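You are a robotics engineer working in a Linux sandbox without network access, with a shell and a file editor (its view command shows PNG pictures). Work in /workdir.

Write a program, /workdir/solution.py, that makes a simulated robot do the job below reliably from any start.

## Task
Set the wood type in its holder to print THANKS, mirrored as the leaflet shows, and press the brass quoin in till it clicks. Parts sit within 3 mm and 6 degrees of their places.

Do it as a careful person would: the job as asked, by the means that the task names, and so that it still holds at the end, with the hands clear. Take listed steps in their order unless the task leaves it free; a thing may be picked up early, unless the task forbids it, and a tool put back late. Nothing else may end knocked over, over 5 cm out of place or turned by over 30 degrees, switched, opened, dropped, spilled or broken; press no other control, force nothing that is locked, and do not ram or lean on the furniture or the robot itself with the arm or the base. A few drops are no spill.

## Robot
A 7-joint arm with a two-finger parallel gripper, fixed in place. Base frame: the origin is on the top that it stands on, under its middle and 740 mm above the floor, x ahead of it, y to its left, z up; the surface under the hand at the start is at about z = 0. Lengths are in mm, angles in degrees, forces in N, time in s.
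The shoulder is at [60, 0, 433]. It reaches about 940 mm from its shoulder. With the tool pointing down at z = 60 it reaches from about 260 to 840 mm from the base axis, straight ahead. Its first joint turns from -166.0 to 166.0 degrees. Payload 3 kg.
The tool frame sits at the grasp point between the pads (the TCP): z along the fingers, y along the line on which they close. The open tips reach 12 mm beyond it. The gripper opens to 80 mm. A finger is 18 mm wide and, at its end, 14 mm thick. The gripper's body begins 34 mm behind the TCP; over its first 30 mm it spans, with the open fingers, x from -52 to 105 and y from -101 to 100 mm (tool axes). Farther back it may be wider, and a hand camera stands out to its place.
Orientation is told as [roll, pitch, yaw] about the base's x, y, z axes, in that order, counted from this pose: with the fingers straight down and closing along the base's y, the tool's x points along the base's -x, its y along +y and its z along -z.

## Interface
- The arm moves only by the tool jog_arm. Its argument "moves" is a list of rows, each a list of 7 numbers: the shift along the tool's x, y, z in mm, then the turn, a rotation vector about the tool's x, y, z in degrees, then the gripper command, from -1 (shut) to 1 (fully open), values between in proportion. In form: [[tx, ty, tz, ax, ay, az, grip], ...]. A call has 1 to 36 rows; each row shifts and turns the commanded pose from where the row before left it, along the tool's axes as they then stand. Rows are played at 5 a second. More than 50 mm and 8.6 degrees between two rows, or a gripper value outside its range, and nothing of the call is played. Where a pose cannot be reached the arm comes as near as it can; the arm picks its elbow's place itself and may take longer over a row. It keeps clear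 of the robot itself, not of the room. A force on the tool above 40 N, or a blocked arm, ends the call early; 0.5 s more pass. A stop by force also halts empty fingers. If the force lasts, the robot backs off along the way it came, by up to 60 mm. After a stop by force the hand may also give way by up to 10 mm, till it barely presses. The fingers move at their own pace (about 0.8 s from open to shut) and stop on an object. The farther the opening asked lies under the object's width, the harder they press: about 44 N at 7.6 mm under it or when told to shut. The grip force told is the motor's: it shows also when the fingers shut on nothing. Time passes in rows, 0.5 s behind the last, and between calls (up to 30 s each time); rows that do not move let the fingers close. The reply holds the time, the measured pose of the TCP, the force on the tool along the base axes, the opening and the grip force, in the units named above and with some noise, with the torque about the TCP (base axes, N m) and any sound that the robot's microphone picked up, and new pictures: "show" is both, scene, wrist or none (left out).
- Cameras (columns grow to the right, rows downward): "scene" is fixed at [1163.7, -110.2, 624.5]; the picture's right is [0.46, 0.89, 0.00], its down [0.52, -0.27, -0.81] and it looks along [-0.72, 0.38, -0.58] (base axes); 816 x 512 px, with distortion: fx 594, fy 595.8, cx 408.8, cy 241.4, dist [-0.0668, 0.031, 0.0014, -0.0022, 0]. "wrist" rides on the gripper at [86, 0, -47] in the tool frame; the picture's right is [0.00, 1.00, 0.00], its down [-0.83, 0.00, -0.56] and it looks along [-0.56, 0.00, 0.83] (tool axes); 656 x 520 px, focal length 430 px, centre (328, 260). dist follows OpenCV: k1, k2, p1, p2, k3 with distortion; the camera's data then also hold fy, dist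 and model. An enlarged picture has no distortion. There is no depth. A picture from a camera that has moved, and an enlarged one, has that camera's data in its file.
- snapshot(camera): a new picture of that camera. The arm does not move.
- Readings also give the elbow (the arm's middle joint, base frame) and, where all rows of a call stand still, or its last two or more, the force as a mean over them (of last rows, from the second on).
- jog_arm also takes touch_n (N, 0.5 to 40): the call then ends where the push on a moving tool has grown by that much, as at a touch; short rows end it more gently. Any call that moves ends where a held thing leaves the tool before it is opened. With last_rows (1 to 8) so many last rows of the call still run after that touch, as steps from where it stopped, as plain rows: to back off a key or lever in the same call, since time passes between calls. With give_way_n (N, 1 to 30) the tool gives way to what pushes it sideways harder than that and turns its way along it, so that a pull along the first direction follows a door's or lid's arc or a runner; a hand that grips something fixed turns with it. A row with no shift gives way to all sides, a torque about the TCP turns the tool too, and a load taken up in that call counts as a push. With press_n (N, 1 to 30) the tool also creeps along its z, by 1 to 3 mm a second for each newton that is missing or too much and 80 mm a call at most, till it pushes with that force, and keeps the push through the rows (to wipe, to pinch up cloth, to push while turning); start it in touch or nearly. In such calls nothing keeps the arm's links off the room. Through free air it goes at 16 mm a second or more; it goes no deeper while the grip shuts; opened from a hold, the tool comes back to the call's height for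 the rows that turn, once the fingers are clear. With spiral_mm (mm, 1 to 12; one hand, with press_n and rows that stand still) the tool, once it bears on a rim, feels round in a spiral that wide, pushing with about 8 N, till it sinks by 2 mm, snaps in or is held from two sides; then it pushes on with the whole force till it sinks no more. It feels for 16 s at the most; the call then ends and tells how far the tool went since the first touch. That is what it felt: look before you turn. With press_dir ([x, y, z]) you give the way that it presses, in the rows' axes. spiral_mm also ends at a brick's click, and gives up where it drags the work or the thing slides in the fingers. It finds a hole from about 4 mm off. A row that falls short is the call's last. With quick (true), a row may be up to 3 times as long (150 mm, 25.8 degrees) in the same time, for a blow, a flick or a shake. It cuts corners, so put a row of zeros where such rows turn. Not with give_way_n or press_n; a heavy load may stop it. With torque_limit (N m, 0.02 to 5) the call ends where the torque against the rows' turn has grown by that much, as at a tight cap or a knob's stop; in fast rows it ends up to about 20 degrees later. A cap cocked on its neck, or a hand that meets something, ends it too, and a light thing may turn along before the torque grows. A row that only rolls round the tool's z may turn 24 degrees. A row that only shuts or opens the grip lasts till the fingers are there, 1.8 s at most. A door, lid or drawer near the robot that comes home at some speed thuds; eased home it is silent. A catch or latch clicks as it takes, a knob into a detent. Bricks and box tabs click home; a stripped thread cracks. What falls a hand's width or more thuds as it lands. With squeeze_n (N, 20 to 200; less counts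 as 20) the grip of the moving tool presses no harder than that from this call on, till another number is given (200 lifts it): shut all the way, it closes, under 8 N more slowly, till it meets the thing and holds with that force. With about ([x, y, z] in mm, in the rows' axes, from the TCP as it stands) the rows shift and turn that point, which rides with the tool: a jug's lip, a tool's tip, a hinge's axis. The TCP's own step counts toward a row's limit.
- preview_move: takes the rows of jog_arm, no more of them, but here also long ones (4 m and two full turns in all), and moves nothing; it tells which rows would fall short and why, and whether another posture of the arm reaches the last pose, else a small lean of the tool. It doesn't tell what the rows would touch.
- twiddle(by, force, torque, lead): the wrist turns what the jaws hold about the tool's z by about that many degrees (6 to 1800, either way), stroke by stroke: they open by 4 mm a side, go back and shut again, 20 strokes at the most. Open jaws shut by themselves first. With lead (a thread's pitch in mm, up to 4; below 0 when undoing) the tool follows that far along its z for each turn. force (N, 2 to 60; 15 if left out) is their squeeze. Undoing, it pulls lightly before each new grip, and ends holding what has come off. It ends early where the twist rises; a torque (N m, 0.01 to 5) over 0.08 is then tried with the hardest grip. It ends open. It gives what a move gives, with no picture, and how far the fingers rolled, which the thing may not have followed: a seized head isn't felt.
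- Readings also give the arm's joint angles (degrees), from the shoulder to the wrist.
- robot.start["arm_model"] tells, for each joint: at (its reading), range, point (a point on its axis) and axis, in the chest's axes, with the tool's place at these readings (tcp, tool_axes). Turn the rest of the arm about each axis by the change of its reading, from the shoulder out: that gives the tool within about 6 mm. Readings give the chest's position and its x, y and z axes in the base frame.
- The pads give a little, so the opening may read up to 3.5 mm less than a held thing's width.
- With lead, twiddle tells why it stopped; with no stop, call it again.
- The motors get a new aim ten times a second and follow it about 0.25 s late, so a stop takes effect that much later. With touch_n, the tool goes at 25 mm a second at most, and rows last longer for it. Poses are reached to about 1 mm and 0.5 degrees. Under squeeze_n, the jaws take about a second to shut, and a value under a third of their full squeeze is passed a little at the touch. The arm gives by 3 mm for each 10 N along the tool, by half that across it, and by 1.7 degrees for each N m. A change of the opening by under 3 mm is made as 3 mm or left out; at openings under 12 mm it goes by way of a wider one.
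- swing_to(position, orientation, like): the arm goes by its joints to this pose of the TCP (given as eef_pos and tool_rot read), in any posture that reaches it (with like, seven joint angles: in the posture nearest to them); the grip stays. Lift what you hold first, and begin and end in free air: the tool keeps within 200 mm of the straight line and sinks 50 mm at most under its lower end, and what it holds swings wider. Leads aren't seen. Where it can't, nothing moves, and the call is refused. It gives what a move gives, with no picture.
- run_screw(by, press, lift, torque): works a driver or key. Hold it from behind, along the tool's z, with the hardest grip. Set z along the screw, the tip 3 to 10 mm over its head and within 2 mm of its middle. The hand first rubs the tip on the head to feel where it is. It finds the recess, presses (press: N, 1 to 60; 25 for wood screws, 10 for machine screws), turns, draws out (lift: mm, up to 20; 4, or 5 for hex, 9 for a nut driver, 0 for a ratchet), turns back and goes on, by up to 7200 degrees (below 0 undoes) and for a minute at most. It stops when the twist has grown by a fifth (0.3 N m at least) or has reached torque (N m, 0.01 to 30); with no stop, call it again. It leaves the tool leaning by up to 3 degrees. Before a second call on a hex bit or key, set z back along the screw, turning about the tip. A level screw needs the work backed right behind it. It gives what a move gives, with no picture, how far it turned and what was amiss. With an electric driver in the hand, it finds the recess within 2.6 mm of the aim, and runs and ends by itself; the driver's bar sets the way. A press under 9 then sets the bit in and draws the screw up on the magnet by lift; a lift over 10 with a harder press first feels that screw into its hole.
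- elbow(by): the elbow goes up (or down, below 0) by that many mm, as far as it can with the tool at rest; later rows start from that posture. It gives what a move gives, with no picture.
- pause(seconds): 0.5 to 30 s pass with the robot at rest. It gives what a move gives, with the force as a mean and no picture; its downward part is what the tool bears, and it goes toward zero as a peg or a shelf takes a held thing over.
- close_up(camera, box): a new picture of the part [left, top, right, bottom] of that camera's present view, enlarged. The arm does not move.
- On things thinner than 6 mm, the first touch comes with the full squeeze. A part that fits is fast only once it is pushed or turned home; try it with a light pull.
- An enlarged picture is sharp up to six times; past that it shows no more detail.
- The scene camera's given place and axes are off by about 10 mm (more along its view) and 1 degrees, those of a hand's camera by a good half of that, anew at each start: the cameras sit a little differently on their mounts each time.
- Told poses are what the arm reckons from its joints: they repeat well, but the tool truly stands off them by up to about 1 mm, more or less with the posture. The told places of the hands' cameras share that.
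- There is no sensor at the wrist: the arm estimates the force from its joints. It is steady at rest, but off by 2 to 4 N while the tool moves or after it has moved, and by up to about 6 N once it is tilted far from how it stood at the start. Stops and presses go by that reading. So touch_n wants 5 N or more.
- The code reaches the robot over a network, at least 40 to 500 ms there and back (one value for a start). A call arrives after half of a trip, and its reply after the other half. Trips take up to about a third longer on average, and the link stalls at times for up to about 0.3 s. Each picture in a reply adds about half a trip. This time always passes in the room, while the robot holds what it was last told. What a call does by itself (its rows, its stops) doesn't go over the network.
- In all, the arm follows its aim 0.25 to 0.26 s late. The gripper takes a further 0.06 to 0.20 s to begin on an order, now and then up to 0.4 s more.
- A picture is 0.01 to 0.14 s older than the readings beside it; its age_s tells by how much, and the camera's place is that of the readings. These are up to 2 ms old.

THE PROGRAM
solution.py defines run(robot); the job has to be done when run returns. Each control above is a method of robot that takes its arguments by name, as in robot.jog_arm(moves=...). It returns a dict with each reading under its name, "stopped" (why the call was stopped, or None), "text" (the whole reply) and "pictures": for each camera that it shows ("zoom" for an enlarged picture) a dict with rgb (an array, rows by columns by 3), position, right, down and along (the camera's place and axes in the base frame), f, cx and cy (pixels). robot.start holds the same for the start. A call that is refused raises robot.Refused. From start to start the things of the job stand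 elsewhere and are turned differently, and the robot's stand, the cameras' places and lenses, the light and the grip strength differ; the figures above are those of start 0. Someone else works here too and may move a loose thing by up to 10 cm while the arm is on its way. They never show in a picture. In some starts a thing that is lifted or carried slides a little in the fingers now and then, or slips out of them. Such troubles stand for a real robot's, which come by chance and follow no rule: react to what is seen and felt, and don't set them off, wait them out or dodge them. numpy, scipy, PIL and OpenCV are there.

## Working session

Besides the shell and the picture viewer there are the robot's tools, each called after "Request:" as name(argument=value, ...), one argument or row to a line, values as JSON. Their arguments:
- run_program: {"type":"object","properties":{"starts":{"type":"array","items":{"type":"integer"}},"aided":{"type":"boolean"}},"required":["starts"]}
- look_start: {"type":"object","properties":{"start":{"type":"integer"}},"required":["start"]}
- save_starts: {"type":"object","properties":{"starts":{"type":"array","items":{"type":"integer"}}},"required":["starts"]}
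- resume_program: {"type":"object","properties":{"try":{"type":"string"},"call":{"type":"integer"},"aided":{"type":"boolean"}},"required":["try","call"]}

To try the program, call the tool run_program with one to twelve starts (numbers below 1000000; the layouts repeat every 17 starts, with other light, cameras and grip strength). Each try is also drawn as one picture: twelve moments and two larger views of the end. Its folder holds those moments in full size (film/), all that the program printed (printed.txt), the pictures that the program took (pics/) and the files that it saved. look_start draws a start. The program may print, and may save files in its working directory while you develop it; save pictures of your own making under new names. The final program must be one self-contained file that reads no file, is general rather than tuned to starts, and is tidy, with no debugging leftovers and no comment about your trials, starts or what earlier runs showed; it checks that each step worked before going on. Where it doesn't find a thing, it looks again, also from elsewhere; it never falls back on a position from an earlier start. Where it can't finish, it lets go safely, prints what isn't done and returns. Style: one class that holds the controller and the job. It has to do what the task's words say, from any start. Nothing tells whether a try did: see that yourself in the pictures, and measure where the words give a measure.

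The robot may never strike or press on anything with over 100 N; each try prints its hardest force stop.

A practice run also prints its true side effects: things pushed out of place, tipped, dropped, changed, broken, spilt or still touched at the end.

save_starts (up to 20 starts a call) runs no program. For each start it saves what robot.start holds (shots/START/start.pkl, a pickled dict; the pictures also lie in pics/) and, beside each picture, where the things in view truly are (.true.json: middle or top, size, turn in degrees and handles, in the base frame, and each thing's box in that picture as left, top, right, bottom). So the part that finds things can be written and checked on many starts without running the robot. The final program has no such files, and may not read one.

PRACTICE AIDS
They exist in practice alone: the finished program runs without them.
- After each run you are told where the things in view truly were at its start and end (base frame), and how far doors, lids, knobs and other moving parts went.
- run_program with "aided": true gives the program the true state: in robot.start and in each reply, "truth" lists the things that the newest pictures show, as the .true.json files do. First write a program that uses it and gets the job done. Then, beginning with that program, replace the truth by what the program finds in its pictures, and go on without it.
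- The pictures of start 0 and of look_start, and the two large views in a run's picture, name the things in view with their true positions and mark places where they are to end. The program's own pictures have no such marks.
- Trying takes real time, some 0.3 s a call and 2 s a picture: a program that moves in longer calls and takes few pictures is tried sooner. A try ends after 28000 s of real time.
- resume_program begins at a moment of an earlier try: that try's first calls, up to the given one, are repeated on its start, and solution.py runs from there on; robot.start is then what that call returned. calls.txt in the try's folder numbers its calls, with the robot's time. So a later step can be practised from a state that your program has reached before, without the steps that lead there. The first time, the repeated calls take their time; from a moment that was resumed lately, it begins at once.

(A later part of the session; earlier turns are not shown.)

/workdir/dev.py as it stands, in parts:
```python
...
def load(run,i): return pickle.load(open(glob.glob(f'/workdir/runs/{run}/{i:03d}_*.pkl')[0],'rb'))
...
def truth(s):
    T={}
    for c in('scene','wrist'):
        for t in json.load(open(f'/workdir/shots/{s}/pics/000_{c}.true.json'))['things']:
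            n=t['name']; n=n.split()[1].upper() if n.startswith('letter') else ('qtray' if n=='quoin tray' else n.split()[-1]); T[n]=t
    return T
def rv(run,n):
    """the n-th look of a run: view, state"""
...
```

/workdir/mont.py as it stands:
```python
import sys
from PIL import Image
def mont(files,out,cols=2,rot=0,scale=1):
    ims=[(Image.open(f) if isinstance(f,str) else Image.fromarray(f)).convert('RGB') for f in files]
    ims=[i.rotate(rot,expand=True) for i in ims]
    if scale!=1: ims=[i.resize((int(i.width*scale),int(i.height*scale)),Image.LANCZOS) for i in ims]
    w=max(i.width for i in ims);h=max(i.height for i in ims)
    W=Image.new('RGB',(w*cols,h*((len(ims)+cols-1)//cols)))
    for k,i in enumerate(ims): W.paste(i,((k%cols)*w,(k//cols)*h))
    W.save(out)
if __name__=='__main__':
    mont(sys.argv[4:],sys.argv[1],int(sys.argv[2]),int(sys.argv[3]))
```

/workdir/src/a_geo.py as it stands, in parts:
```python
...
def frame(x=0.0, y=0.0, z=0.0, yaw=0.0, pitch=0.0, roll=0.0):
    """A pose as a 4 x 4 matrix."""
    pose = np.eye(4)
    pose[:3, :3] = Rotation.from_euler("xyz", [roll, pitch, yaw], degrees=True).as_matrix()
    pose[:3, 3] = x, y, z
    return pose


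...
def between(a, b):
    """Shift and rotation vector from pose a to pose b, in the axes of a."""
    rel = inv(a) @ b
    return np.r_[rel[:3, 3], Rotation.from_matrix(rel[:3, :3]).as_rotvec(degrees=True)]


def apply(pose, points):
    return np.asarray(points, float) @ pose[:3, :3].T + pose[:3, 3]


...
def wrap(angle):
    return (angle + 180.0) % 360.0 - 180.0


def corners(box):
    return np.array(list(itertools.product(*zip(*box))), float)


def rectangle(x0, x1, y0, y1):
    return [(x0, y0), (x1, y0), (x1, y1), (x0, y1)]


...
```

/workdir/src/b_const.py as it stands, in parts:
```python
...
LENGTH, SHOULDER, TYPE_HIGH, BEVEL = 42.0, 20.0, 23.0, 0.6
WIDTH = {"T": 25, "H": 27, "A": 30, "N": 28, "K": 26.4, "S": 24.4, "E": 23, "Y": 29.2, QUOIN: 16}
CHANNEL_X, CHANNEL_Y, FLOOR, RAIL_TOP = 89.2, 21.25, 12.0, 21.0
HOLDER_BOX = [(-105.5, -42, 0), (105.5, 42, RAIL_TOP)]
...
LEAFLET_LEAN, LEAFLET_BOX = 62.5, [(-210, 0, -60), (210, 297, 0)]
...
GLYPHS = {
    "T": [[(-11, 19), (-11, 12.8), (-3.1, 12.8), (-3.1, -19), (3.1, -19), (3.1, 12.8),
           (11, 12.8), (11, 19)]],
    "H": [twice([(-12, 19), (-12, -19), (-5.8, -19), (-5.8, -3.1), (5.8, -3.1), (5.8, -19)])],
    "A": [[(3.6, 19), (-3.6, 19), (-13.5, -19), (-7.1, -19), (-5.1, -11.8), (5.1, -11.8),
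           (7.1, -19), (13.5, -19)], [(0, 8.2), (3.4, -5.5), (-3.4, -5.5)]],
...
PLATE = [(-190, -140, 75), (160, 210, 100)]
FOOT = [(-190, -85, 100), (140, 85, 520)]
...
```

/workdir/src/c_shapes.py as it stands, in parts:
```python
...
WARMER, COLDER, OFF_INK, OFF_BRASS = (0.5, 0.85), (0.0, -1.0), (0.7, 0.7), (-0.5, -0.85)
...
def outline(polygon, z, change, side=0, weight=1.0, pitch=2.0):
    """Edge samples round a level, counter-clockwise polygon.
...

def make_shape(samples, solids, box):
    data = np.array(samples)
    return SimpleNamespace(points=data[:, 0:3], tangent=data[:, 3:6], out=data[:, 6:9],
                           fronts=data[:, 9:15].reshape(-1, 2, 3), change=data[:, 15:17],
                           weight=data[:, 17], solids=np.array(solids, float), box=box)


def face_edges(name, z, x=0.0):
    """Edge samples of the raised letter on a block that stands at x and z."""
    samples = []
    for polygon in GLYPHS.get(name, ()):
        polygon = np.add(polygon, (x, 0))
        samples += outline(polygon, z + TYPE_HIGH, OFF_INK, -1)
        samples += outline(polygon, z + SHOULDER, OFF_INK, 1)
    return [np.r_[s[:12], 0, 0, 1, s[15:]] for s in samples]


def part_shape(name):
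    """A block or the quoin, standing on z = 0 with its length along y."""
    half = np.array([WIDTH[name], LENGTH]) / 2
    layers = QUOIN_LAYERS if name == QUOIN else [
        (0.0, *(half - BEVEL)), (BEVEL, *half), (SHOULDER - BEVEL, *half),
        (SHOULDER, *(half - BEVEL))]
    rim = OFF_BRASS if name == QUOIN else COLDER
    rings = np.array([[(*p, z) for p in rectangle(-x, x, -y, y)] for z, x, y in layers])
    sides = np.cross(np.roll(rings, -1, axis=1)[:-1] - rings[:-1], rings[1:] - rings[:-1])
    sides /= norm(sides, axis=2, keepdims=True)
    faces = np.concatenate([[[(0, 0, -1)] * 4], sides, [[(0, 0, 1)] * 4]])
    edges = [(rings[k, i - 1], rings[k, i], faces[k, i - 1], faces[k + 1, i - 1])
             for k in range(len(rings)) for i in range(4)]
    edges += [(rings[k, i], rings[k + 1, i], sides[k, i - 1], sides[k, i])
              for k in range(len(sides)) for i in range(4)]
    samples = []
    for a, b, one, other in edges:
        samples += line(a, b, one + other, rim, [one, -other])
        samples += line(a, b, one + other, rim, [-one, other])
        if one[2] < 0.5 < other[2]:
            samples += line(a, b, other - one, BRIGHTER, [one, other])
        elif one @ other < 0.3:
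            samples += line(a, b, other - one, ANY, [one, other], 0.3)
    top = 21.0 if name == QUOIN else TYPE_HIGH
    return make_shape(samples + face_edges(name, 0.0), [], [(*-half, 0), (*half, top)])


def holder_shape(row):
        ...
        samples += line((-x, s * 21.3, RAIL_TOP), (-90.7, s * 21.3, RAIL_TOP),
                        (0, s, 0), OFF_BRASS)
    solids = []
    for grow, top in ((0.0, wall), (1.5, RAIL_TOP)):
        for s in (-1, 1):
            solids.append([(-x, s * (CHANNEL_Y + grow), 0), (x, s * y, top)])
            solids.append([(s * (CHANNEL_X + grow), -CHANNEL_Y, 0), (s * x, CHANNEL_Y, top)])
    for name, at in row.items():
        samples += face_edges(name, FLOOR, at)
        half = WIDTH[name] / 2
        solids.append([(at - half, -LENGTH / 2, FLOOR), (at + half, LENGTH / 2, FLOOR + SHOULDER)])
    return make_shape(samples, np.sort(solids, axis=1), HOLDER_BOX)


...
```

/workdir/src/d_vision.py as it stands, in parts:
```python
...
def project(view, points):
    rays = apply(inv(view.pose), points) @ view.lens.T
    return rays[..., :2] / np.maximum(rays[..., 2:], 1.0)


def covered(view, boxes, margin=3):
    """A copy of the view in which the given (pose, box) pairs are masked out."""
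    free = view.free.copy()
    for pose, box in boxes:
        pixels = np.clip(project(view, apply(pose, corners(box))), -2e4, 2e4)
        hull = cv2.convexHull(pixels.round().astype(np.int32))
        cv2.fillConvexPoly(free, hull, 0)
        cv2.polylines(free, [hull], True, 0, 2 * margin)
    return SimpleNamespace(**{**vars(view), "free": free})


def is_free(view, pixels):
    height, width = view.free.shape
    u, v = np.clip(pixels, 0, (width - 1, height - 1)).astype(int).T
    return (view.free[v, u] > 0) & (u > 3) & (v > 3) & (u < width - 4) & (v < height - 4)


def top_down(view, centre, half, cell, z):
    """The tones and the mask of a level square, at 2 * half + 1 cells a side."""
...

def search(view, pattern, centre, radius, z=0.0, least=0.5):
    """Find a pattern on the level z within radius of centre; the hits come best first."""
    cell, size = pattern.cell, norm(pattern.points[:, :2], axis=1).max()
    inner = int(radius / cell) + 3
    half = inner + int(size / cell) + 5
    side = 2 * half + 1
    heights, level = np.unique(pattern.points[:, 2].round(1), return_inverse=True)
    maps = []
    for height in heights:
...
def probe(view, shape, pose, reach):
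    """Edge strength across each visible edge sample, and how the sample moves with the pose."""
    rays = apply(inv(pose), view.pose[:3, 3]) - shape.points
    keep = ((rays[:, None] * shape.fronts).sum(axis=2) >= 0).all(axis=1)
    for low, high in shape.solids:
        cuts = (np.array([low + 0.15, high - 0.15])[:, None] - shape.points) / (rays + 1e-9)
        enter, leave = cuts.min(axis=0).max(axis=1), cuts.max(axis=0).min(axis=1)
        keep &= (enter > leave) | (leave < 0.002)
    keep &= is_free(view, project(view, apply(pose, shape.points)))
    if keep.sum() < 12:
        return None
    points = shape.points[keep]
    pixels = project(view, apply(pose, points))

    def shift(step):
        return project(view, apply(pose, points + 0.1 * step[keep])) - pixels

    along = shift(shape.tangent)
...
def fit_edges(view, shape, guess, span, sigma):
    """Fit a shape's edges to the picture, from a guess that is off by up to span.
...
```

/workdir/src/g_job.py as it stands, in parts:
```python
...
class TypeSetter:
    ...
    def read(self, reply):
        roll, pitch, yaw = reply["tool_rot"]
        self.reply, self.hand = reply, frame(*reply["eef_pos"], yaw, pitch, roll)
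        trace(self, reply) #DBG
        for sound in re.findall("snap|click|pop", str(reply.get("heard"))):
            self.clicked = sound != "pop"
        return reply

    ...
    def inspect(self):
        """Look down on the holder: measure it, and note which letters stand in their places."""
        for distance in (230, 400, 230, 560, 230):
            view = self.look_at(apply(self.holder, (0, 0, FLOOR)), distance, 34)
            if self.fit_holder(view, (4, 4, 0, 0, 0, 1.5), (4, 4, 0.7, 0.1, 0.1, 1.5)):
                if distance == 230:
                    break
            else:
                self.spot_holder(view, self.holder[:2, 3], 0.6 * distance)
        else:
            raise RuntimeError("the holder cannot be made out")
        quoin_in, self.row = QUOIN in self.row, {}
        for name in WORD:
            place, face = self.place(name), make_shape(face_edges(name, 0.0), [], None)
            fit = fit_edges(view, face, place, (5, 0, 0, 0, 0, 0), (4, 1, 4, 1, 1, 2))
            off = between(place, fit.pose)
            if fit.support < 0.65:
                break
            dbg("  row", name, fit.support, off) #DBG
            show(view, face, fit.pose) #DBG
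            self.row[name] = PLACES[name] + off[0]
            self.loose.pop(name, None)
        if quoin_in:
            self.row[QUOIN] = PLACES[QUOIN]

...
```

View /tmp/m.png

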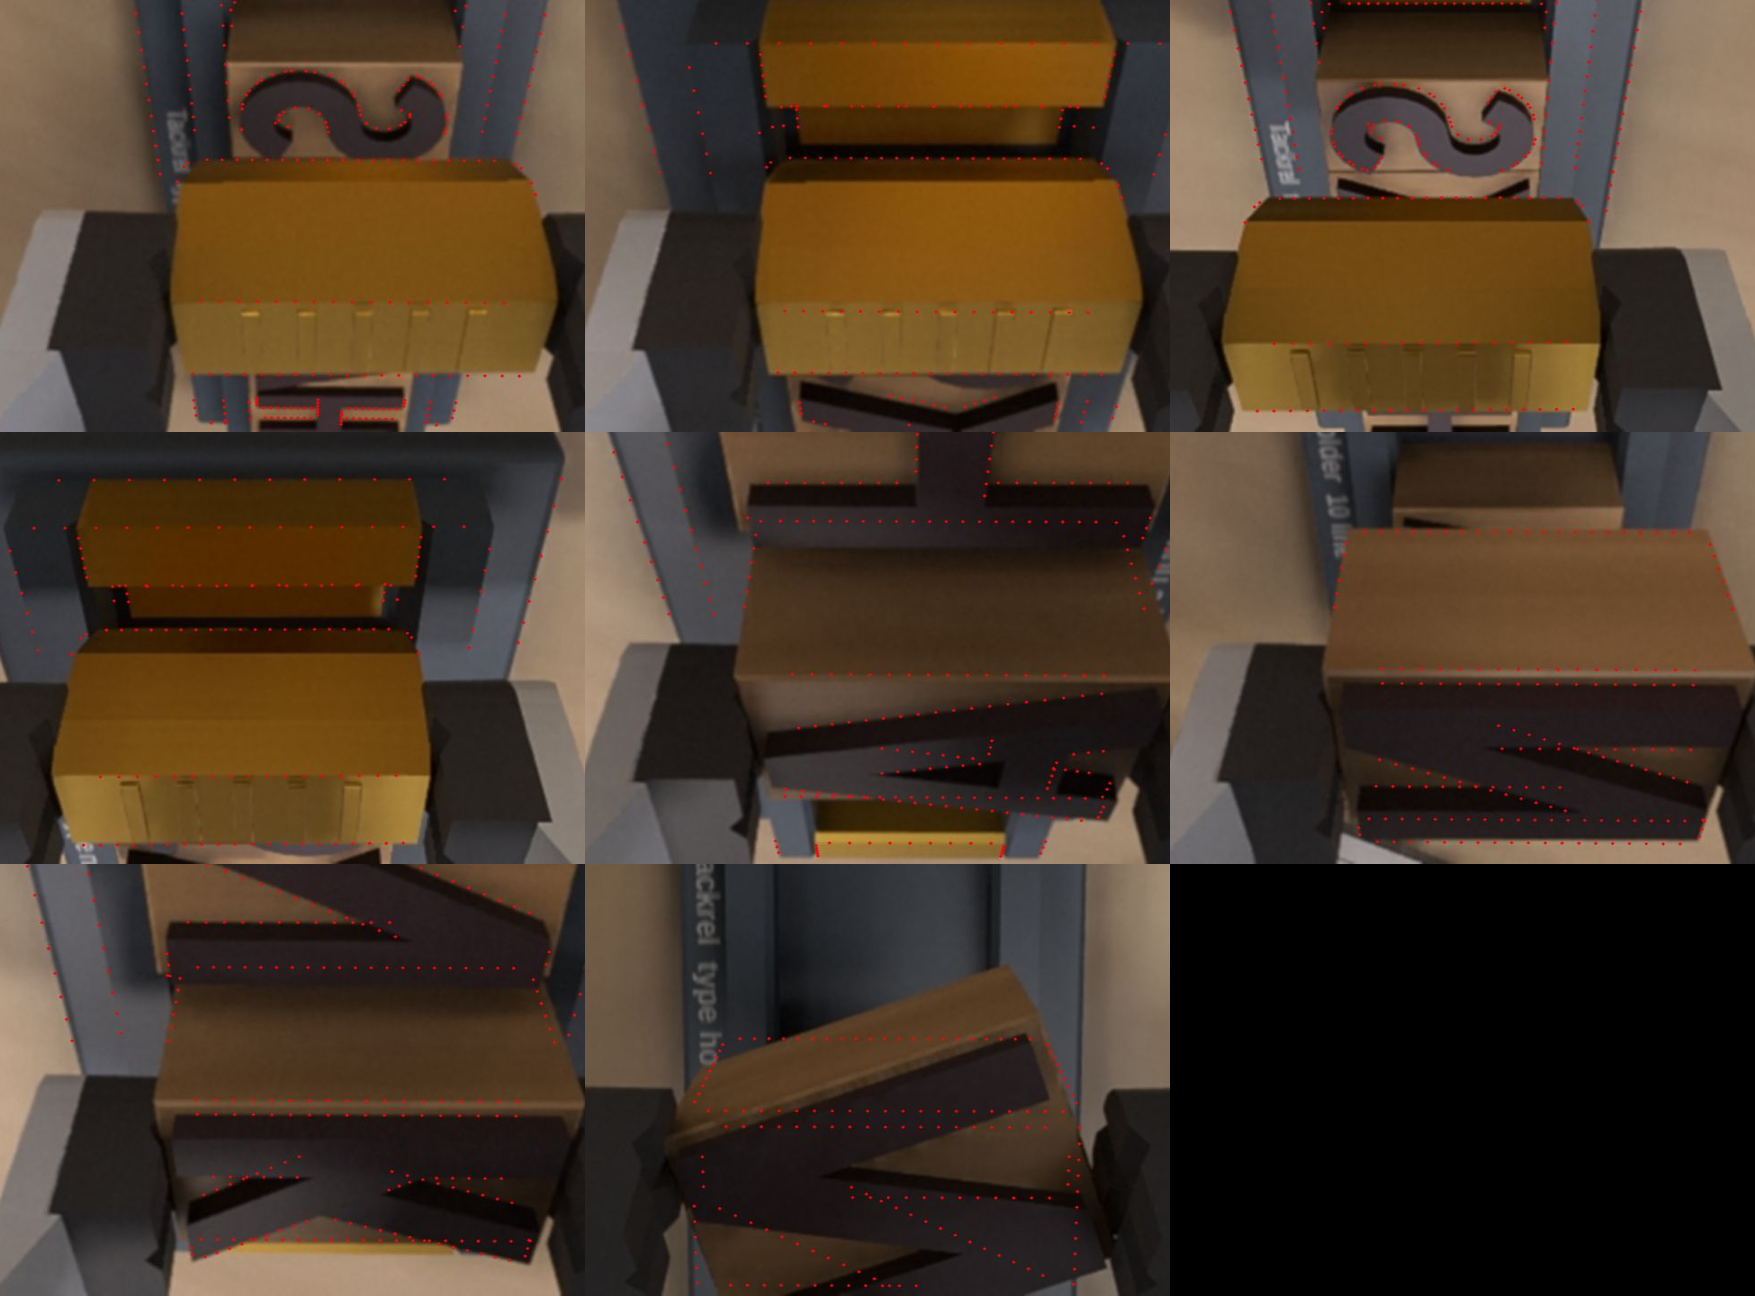

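```bash
cd /workdir; python3 - <<'E'
import re
p='src/c_shapes.py'; s=open(p).read()
s=s.replace('''def make_shape(samples, solids, box):
    data = np.array(samples)
    return SimpleNamespace(points=data[:, 0:3], tangent=data[:, 3:6], out=data[:, 6:9],
                           fronts=data[:, 9:15].reshape(-1, 2, 3), change=data[:, 15:17],
                           weight=data[:, 17], solids=np.array(solids, float), box=box)


def face_edges(name, z, x=0.0):
    """Edge samples of the raised letter on a block that stands at x and z."""
    samples = []
    for polygon in GLYPHS.get(name, ()):
        polygon = np.add(polygon, (x, 0))
        samples += outline(polygon, z + TYPE_HIGH, OFF_INK, -1)
        samples += outline(polygon, z + SHOULDER, OFF_INK, 1)
    return [np.r_[s[:12], 0, 0, 1, s[15:]] for s in samples]
''','''def make_shape(samples, row, z=0.0, solids=(), box=None):
    """An edge model: the samples, and the raised letters of the blocks that stand on level z.

    row maps the blocks' names to their places along x. Letters and solids hide edges.
    """
    samples, ink = list(samples), np.zeros((256, 1024), np.uint8)
    for name, x in row.items():
        polygons = [np.add(polygon, (x, 0)) for polygon in GLYPHS.get(name, ())]
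        cv2.fillPoly(ink, [np.int32(16 * ink_cells(polygon)) for polygon in polygons], 1, shift=4)
        for polygon in polygons:
            samples += [np.r_[s[:12], 0, 0, 1, s[15:]]
                        for s in outline(polygon, z + TYPE_HIGH, OFF_INK, -1)
                        + outline(polygon, z + SHOULDER, OFF_INK, 1)]
    data = np.array(samples)
    return SimpleNamespace(points=data[:, 0:3], tangent=data[:, 3:6], out=data[:, 6:9],
                           fronts=data[:, 9:15].reshape(-1, 2, 3), change=data[:, 15:17],
                           weight=data[:, 17], solids=np.array(solids, float), box=box, ink=ink,
                           ink_levels=z + np.linspace(SHOULDER, TYPE_HIGH, 5))


def ink_cells(points):
    return np.clip(4 * points + (512, 128), 0, (1023, 255))
''')
s=s.replace("return make_shape(samples + face_edges(name, 0.0), [], [(*-half, 0), (*half, top)])","return make_shape(samples, {name: 0.0}, box=[(*-half, 0), (*half, top)])")
s=s.replace("        samples += face_edges(name, FLOOR, at)\n","")
s=s.replace("return make_shape(samples, np.sort(solids, axis=1), HOLDER_BOX)","return make_shape(samples, row, FLOOR, np.sort(solids, axis=1), HOLDER_BOX)")
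open(p,'w').write(s)
p='src/d_vision.py'; s=open(p).read()
s=s.replace('''    keep &= is_free(view, project(view, apply(pose, shape.points)))
''','''    beside = shape.points + 0.6 * shape.out / norm(shape.out, axis=1, keepdims=True)
    for level in shape.ink_levels:
        passing = beside + rays * (level - beside[:, 2:]) / np.maximum(rays[:, 2:], 1e-3)
        column, row = ink_cells(passing[:, :2]).round().astype(int).T
        keep &= shape.ink[row, column] == 0
    keep &= is_free(view, project(view, apply(pose, shape.points)))
''')
open(p,'w').write(s)
p='src/g_job.py'; s=open(p).read()
s=s.replace("make_shape(face_edges(name, 0.0), [], None)","make_shape([], {name: 0.0})")
open(p,'w').write(s)
E
cat > t_held.py <<'E'
from dev import *
import sys,re
S={n:part_shape(n) for n in WIDTH}
ims=[]
for run in sys.argv[1:]:
    first=None
    for n in sorted(int(f[-7:-4]) for f in glob.glob(f'runs/{run}/v*.pkl')):
        st=pickle.load(open(f'runs/{run}/v{n:03d}.pkl','rb'))
        if not st['held']: first=None; continue
        if first is None: first=st['held']['pose']
        v,st=rv(run,n); name=st.held['name']; guess=st.hand@first
        f0=fit_edges(v,S[name],guess,(0,)*6,(.15,.7,.15,.01,.01,.01))
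        f1=fit_edges(v,S[name],guess,(6,0,6,0,12,0),(3,.7,3,.01,5,.01))
        print(run[-7:],n,name[0],f0.count,'H0 %.2f'%f0.support,between(guess,f0.pose)[:3].round(1),'H1 %.2f'%f1.support,between(guess,f1.pose)[[0,1,2,4]].round(1))
E
python3 t_held.py 011_start12 011_start14 011_start5 011_start3
```

```text
start12 8 T 96 H0 0.85 [-0.1 -0.1 -0. ] H1 0.87 [-0.3 -0.  -0.1  0.6]
start12 9 T 96 H0 0.88 [-0.1 -0.1 -0. ] H1 0.95 [-0.2 -0.1 -0.1  0.5]
start12 12 H 103 H0 0.79 [-0.3  0.  -0.4] H1 0.81 [-0.3 -0.  -0.4 -0. ]
start12 13 H 103 H0 0.81 [-0.2 -0.  -0.3] H1 0.83 [-0.5 -0.  -0.3  0.2]
start12 14 H 103 H0 0.79 [-0.2 -0.1 -0.3] H1 0.86 [-0.6 -0.  -0.3  0.2]
start12 17 A 103 H0 0.74 [-0.2  0.  -0.3] H1 0.81 [ 0.  -0.  -0.4 -0.3]
start12 18 A 101 H0 0.50 [-0.1 -0.  -0.2] H1 0.78 [-0.3  0.  -0.5  0.8]
start12 21 N 116 H0 0.87 [-0.4 -0.  -0.3] H1 0.89 [-0.5 -0.  -0.3  0.3]
start12 22 N 116 H0 0.87 [-0.4 -0.  -0.3] H1 0.88 [-0.6 -0.  -0.3  0.3]
start12 25 K 81 H0 0.69 [-0.2  0.  -0.2] H1 0.74 [-0.3  0.  -0.2 -0. ]
start12 26 K 81 H0 0.78 [-0.1 -0.  -0.2] H1 0.70 [-0.1 -0.  -0.3  0.2]
start12 34 S 103 H0 0.66 [-0.1 -0.  -0. ] H1 0.77 [-0.6 -0.1  0.1  1. ]
start12 35 S 102 H0 0.58 [ 0.  -0.   0.1] H1 0.59 [0.1 0.1 0.1 0.3]
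start12 38 q 63 H0 0.56 [-0.1 -0.1 -0.1] H1 0.64 [-0.7  0.   0.1  0.1]
start12 39 q 63 H0 0.49 [-0.   0.1 -0.1] H1 0.64 [-1.4 -0.1  0.7 -0.2]
start14 8 T 108 H0 0.49 [-0.1  0.1  0.2] H1 0.74 [ 0.1  0.1  0.2 -1.5]
start14 9 T 107 H0 0.46 [-0.1  0.1  0.2] H1 0.78 [ 0.3  0.1  0.3 -1.4]
start14 12 H 126 H0 0.70 [-0.  -0.4 -0.1] H1 0.87 [ 0.2 -0.2 -0.6  0.7]
start14 13 H 126 H0 0.65 [-0.  -0.3 -0.1] H1 0.81 [ 0.1 -0.2 -0.5  0.7]
start14 16 A 105 H0 0.51 [-0.2  0.2  0.2] H1 0.66 [ 0.3  0.3  0.4 -1. ]
start14 17 A 105 H0 0.20 [-0.1  0.2  0.2] H1 0.65 [ 0.1  0.2  0.4 -1. ]
start14 21 N 115 H0 0.55 [-0.  -0.3 -0.1] H1 0.75 [-0.3 -0.3 -0.1  1.1]
start14 24 N 115 H0 0.05 [-0.   0.2  0. ] H1 0.78 [-1.1 -0.3 -0.6  1. ]
start14 25 N 115 H0 0.09 [0.  0.2 0. ] H1 0.68 [-1.2 -0.3 -0.5  1. ]
start14 26 N 115 H0 0.10 [0.  0.2 0. ] H1 0.67 [-1.2 -0.3 -0.5  0.9]
start14 29 K 119 H0 0.66 [ 0.2  0.2 -0.3] H1 0.76 [ 0.3  0.1 -0.7 -0.9]
start14 30 K 118 H0 0.44 [ 0.2  0.1 -0.2] H1 0.59 [ 0.5  0.1 -0.6 -1. ]
start14 31 K 118 H0 0.46 [ 0.2  0.1 -0.2] H1 0.60 [ 0.4  0.1 -0.6 -0.9]
start14 34 S 133 H0 0.76 [-0.1 -0.3 -0.1] H1 0.76 [-0.2 -0.2 -0.5  0.7]
start14 35 S 133 H0 0.80 [-0.1 -0.2 -0. ] H1 0.76 [-0.2 -0.2 -0.5  0.7]
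start14 36 S 133 H0 0.75 [-0.1 -0.2 -0. ] H1 0.77 [-0.2 -0.2 -0.5  0.7]
start14 39 q 63 H0 0.12 [-0.1 -0.2 -0.1] H1 0.60 [-0.5 -0.3 -0.6  1.2]
start14 40 q 63 H0 0.28 [-0.1 -0.1 -0.1] H1 0.75 [-1.8  0.3  0.3  1.1]
_start5 8 T 109 H0 0.71 [-0.1 -0.2  0. ] H1 0.78 [-0.1 -0.2 -0.2 -1.4]
_start5 9 T 109 H0 0.75 [-0.1 -0.2  0.2] H1 0.78 [-0.  -0.2 -0.2 -1.4]
_start5 12 H 112 H0 0.67 [-0.1 -0.1 -0.2] H1 0.78 [ 0.2  0.1 -0.6  0.4]
_start5 13 H 115 H0 0.60 [-0.1 -0.1 -0.2] H1 0.72 [ 0.2  0.1 -0.5  0.4]
_start5 14 H 111 H0 0.60 [-0.1 -0.1 -0.2] H1 0.73 [ 0.2  0.1 -0.5  0.3]
_start5 17 A 93 H0 0.43 [ 0.1 -0.1 -0.3] H1 0.86 [-0.2 -0.2 -0.7 -0.4]
_start5 18 A 92 H0 0.26 [ 0.1 -0.1 -0.3] H1 0.76 [ 1.   0.1 -0.4 -1.1]
_start5 21 A 89 H0 0.57 [ 0.  -0.1  0.1] H1 0.68 [-0.7  0.1  0.4  0.6]
_start5 22 A 88 H0 0.61 [0.1 0.1 0.1] H1 0.58 [-0.9  0.1  0.5  0.9]
_start5 23 A 89 H0 0.59 [ 0.1 -0.2  0.1] H1 0.61 [-0.9  0.1  0.5  0.9]
_start5 26 N 147 H0 0.07 [-0.  -0.3  0. ] H1 0.08 [-3.7  0.2 -2.9 -6.3]
_start3 8 T 108 H0 0.54 [ 0.1 -0.1 -0.3] H1 0.70 [ 0.  -0.1 -0.4  1.6]
_start3 9 T 108 H0 0.83 [ 0.2 -0.1 -0.4] H1 0.86 [ 0.4 -0.1 -0.5 -0.7]
_start3 12 H 128 H0 0.63 [0.3 0.1 0.4] H1 0.92 [-0.1  0.   0.6  0.8]
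_start3 13 H 128 H0 0.30 [0.1 0.1 0.1] H1 0.80 [-0.1  0.1  0.7  0.9]
```

```bash
cd /workdir; cat > t_lay.py <<'E'
from dev import *
T=truth(0)
for k,v in T.items(): print(k,{a:b for a,b in v.items() if a not in('box','name')})
import matplotlib
E
python3 t_lay.py 2>&1 | cut -c1-220
```

```text
holder {'centre': [533.0, 275.0, 11.0], 'size': [211.0, 84.0, 21.0], 'yaw': -90.0, 'tilt': 0, 'foot_top_z': [0.0, 21.0]}
T {'centre': [291.0, 242.0, 18.0], 'size': [25.0, 42.0, 23.0], 'yaw': 36.0, 'tilt': 0, 'foot_top_z': [6.0, 29.0]}
H {'centre': [718.0, 191.0, 18.0], 'size': [27.0, 42.0, 23.0], 'yaw': 10.0, 'tilt': 0, 'foot_top_z': [6.0, 29.0]}
A {'centre': [249.0, 315.0, 18.0], 'size': [30.0, 42.0, 23.0], 'yaw': 25.0, 'tilt': 0, 'foot_top_z': [6.0, 29.0]}
N {'centre': [184.0, 280.0, 18.0], 'size': [28.0, 42.0, 23.0], 'yaw': 35.0, 'tilt': 0, 'foot_top_z': [6.0, 29.0]}
K {'centre': [712.0, 278.0, 18.0], 'size': [26.0, 42.0, 23.0], 'yaw': 3.0, 'tilt': 0, 'foot_top_z': [6.0, 29.0]}
S {'centre': [813.0, 204.0, 18.0], 'size': [24.0, 42.0, 23.0], 'yaw': 5.0, 'tilt': 0, 'foot_top_z': [6.0, 29.0]}
quoin {'centre': [762.0, 227.0, 17.0], 'size': [16.0, 42.0, 21.0], 'yaw': 8.0, 'tilt': 0, 'foot_top_z': [6.0, 27.0]}
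leaflet {'centre': [496.0, 550.0, 133.0], 'size': [420.0, 193.0, 265.0], 'yaw': 5.0, 'tilt': 0, 'foot_top_z': [0.0, 265.0]}
tray {'centre': [240.0, 261.0, 8.0], 'size': [180.0, 200.0, 16.0], 'yaw': 31.0, 'tilt': 0, 'foot_top_z': [0.0, 16.0]}
E {'centre': [226.0, 206.0, 18.0], 'size': [23.0, 42.0, 23.0], 'yaw': 28.0, 'tilt': 0, 'foot_top_z': [6.0, 29.0]}
Traceback (most recent call last):
  File "/workdir/t_lay.py", line 4, in <module>
    import matplotlib
ModuleNotFoundError: No module named 'matplotlib'
```

```bash
cd /workdir; cat > t_lay.py <<'E'
from dev import *
im=np.full((3*420,6*330,3),255,np.uint8)
for s in range(17):
    T=truth(s); ox,oy=(s%6)*330+10,(s//6)*420+210
    P=lambda p:np.int32([(ox+q[0]*.3,oy-q[1]*.3) for q in p])
    cv2.polylines(im,[P(rectangle(-30,140,-140,205))],True,(0,0,0),1)
    for k,v in T.items():
        w,l=v['size'][:2]; f=frame(*v['centre'][:2],0,v['yaw'])
        cv2.polylines(im,[P(apply(f,[(*p,0) for p in rectangle(-w/2,w/2,-l/2,l/2)]))],True,(255,0,0) if k in WIDTH else (0,0,255),1)
    cv2.putText(im,str(s),(ox,oy-180),0,.6,(0,0,0))
    H=frame(*T['holder']['centre'][:2],0,T['holder']['yaw'])
    print(s,{k:(apply(inv(H),v['centre'])[:2].round().astype(int).tolist(),int(wrap(v['yaw']-T['holder']['yaw'])),v['size'][:2]) for k,v in T.items() if k not in WIDTH and k!='holder'})
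from PIL import Image; Image.fromarray(im).save('/tmp/m.png')
E
python3 t_lay.py 2>&1 | cut -c1-220
```

```text
0 {'leaflet': ([-275, -37], 95, [420.0, 193.0]), 'tray': ([14, -293], 121, [180.0, 200.0])}
1 {}
2 {'tray': ([-29, 222], -50, [180.0, 200.0]), 'qtray': ([87, -194], -76, [180.0, 200.0])}
3 {'leaflet': ([-238, 9], 79, [420.0, 193.0]), 'tray': ([29, -271], 69, [180.0, 200.0])}
4 {'leaflet': ([-12, -207], 172, [420.0, 193.0]), 'tray': ([265, 1], -166, [180.0, 200.0])}
5 {}
6 {'tray': ([-95, -202], 91, [180.0, 200.0]), 'leaflet': ([-266, 67], 70, [420.0, 193.0]), 'qtray': ([93, 192], 78, [180.0, 200.0])}
7 {'tray': ([156, -250], 113, [180.0, 200.0]), 'leaflet': ([-230, -108], 107, [420.0, 193.0])}
8 {}
9 {'qtray': ([77, -211], -77, [180.0, 200.0])}
10 {'leaflet': ([136, -180], -150, [420.0, 193.0]), 'tray': ([216, 159], -118, [180.0, 200.0]), 'qtray': ([-250, -110], -145, [180.0, 200.0])}
11 {'tray': ([79, -200], 62, [180.0, 200.0]), 'qtray': ([-9, 261], 94, [180.0, 200.0])}
12 {'qtray': ([91, 251], 67, [180.0, 200.0])}
13 {'tray': ([242, -171], 123, [180.0, 200.0]), 'leaflet': ([-199, -185], 130, [420.0, 193.0]), 'qtray': ([-170, 179], 117, [180.0, 200.0])}
14 {'leaflet': ([221, -154], -128, [420.0, 193.0]), 'qtray': ([-150, -200], -117, [180.0, 200.0])}
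15 {'tray': ([2, -264], 108, [180.0, 200.0]), 'leaflet': ([-276, 7], 73, [420.0, 193.0])}
16 {'tray': ([-22, -303], 65, [180.0, 200.0])}
```

View /tmp/m.png

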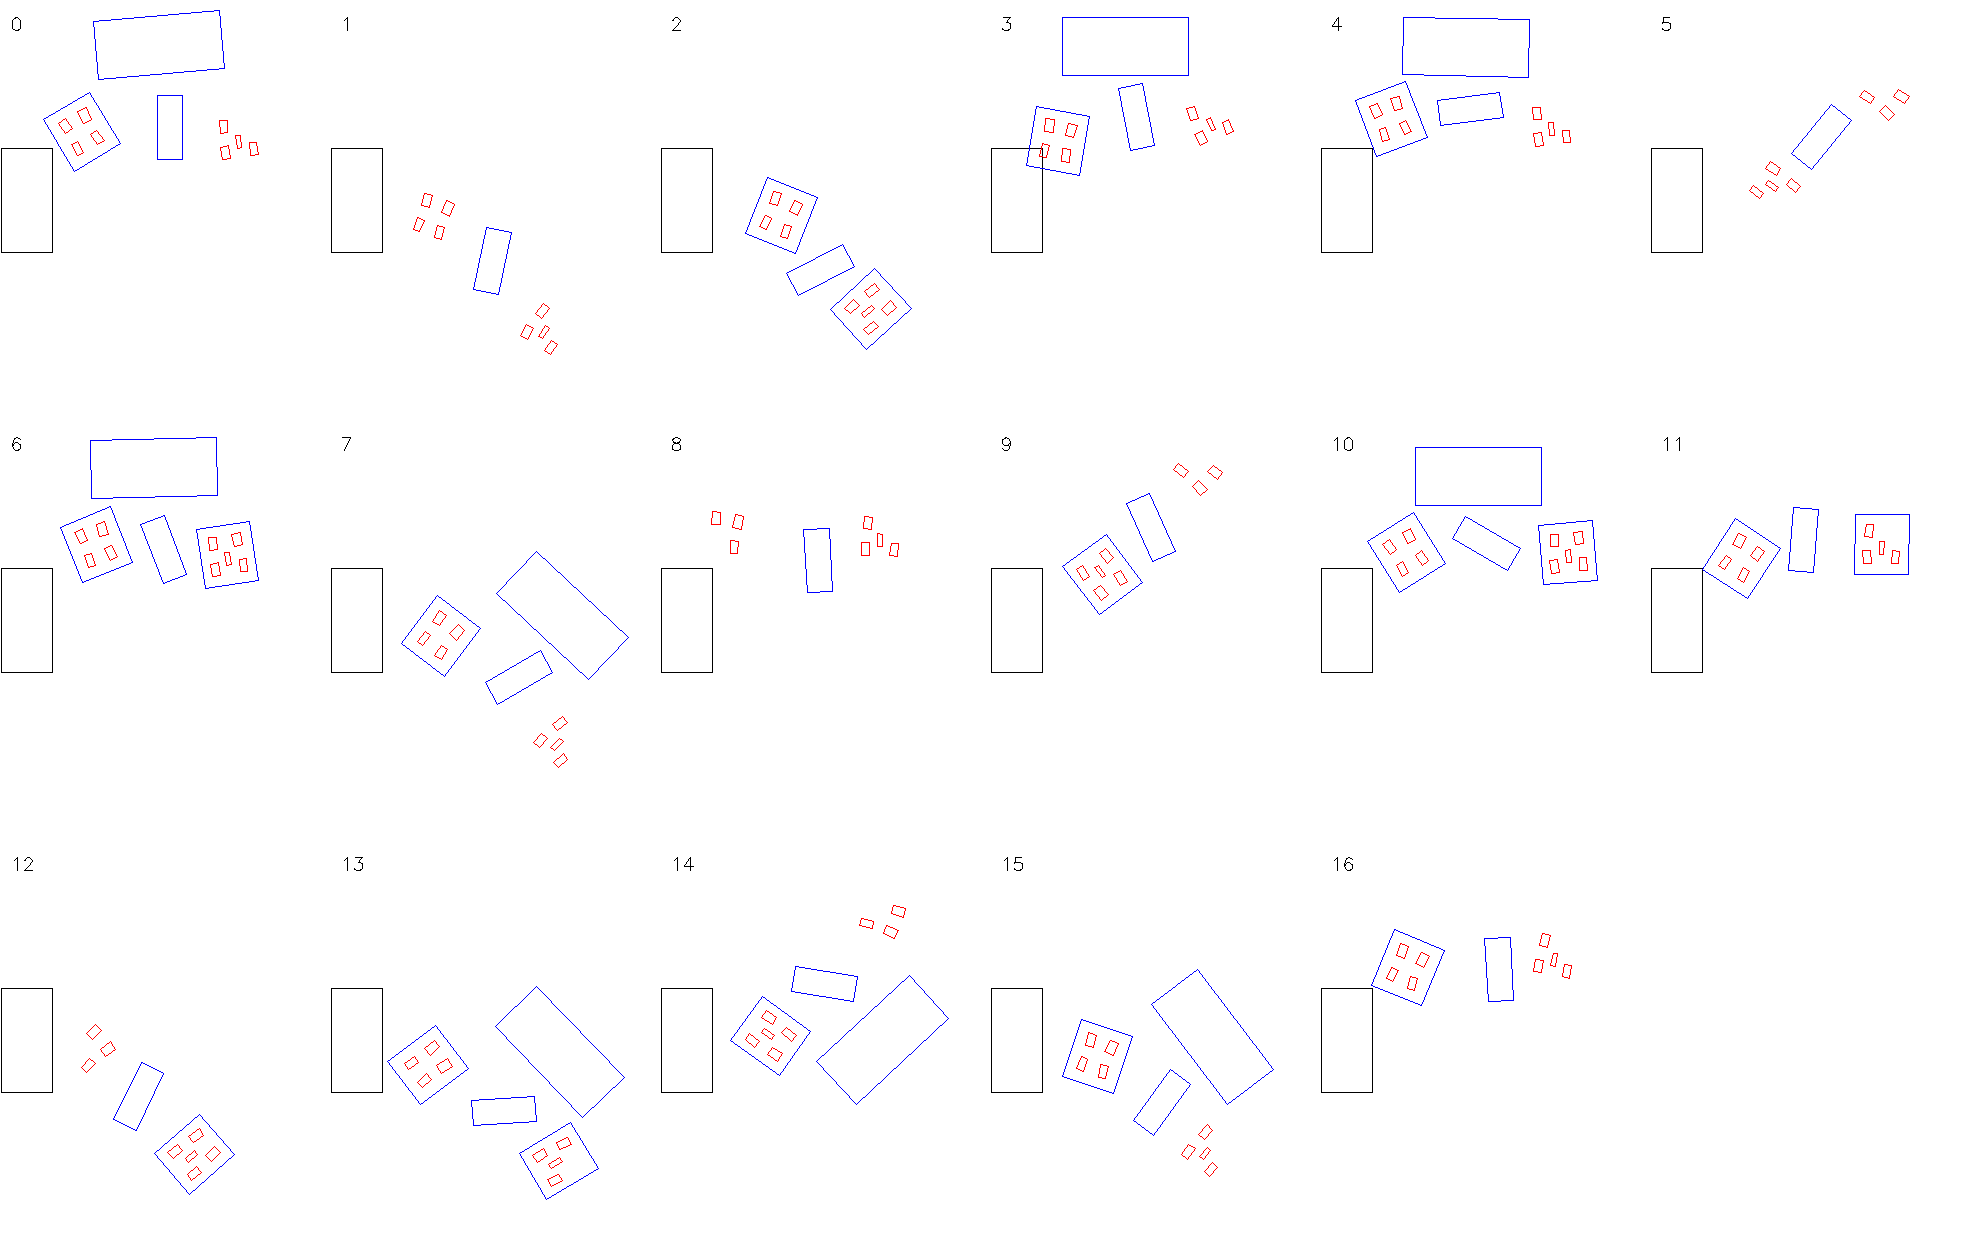

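```bash
cd /workdir; python3 - <<'E'
p='src/d_vision.py'; s=open(p).read()
s=s.replace('''    for pose, box in boxes:
        pixels = np.clip(project(view, apply(pose, corners(box))), -2e4, 2e4)
        hull = cv2.convexHull(pixels.round().astype(np.int32))
        cv2.fillConvexPoly(free, hull, 0)
        cv2.polylines(free, [hull], True, 0, 2 * margin)
''','''    for pose, box in boxes:
        points = apply(pose, corners(np.linspace(*box, 8)))
        points = points[apply(inv(view.pose), points)[:, 2] > 15]
        if len(points):
            hull = cv2.convexHull(project(view, points).round().astype(np.int32))
            cv2.fillConvexPoly(free, hull, 0)
            cv2.polylines(free, [hull], True, 0, 2 * margin)
''')
s=s.replace('''def search(view,''','''def bare_spots(view, centre, radius, room):
    """Points within radius of centre round which there is only plain ground for room mm."""
    cell = 4
    half = (radius + room) // cell
    tones, free = top_down(view, centre, half, cell, 0.0)
    disc = cv2.getStructuringElement(cv2.MORPH_ELLIPSE, (2 * (room // cell) + 1,) * 2)
    warmth = cv2.GaussianBlur(tones[..., 1], (0, 0), 1.0)
    plain = cv2.morphologyEx(warmth, cv2.MORPH_GRADIENT, disc) < 0.25
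    rows, columns = np.nonzero(plain & (cv2.erode(free.astype(np.uint8), disc) > 0))
    spots = []
    for offset in sorted((np.column_stack([columns, rows]) - half) * cell, key=norm):
        if norm(offset) < radius and all(norm(offset - spot) > 40 for spot in spots):
            spots.append(offset)
    return [np.r_[centre[:2] + spot, 0.0] for spot in spots]


def search(view,''')
open(p,'w').write(s)
E
cat > t_spot.py <<'E'
from dev import *
import sys
ims=[]
for run in sys.argv[1:]:
    v,st=rv(run,1); _,s2=rv(run,6); v.pose=v.told@s2.mount
    v=covered(v,[(np.eye(4),PLATE),(np.eye(4),FOOT),(s2.leaflet@frame(roll=LEAFLET_LEAN),LEAFLET_BOX)])
    im=np.clip(v.rgb-12,0,255).astype(np.uint8); im[v.free==0]//=2
    for room,col in((36,(0,0,255)),(56,(255,0,0))):
        sp=bare_spots(v,s2.holder[:3,3],200,room); print(run,room,len(sp))
        for p in sp: cv2.circle(im,tuple(project(v,p).astype(int)),4,col,-1)
    ims.append(im)
mont(ims,'/tmp/m.png',3,scale=0.8)
E
python3 t_spot.py 011_start12 011_start14 011_start5 011_start3 010_start2 2>&1 | tail -12
```

```text
011_start5 36 39
011_start5 56 23
011_start3 36 37
011_start3 56 18
Traceback (most recent call last):
  File "/workdir/t_spot.py", line 5, in <module>
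    v,st=rv(run,1); _,s2=rv(run,6); v.pose=v.told@s2.mount
                         ~~^^^^^^^
  File "/workdir/dev.py", line 26, in rv
    d=f'/workdir/runs/{run}'; st=pickle.load(open(f'{d}/v{n:03d}.pkl','rb'))
                                             ~~~~^^^^^^^^^^^^^^^^^^^^^^^^^^
FileNotFoundError: [Errno 2] No such file or directory: '/workdir/runs/010_start2/v006.pkl'
```

```bash
cd /workdir; python3 t_spot.py 011_start12 011_start14 011_start5 011_start3 2>&1 | tail -12
```

```text
011_start12 36 42
011_start12 56 23
011_start14 36 44
011_start14 56 24
011_start5 36 39
011_start5 56 23
011_start3 36 37
011_start3 56 18
```

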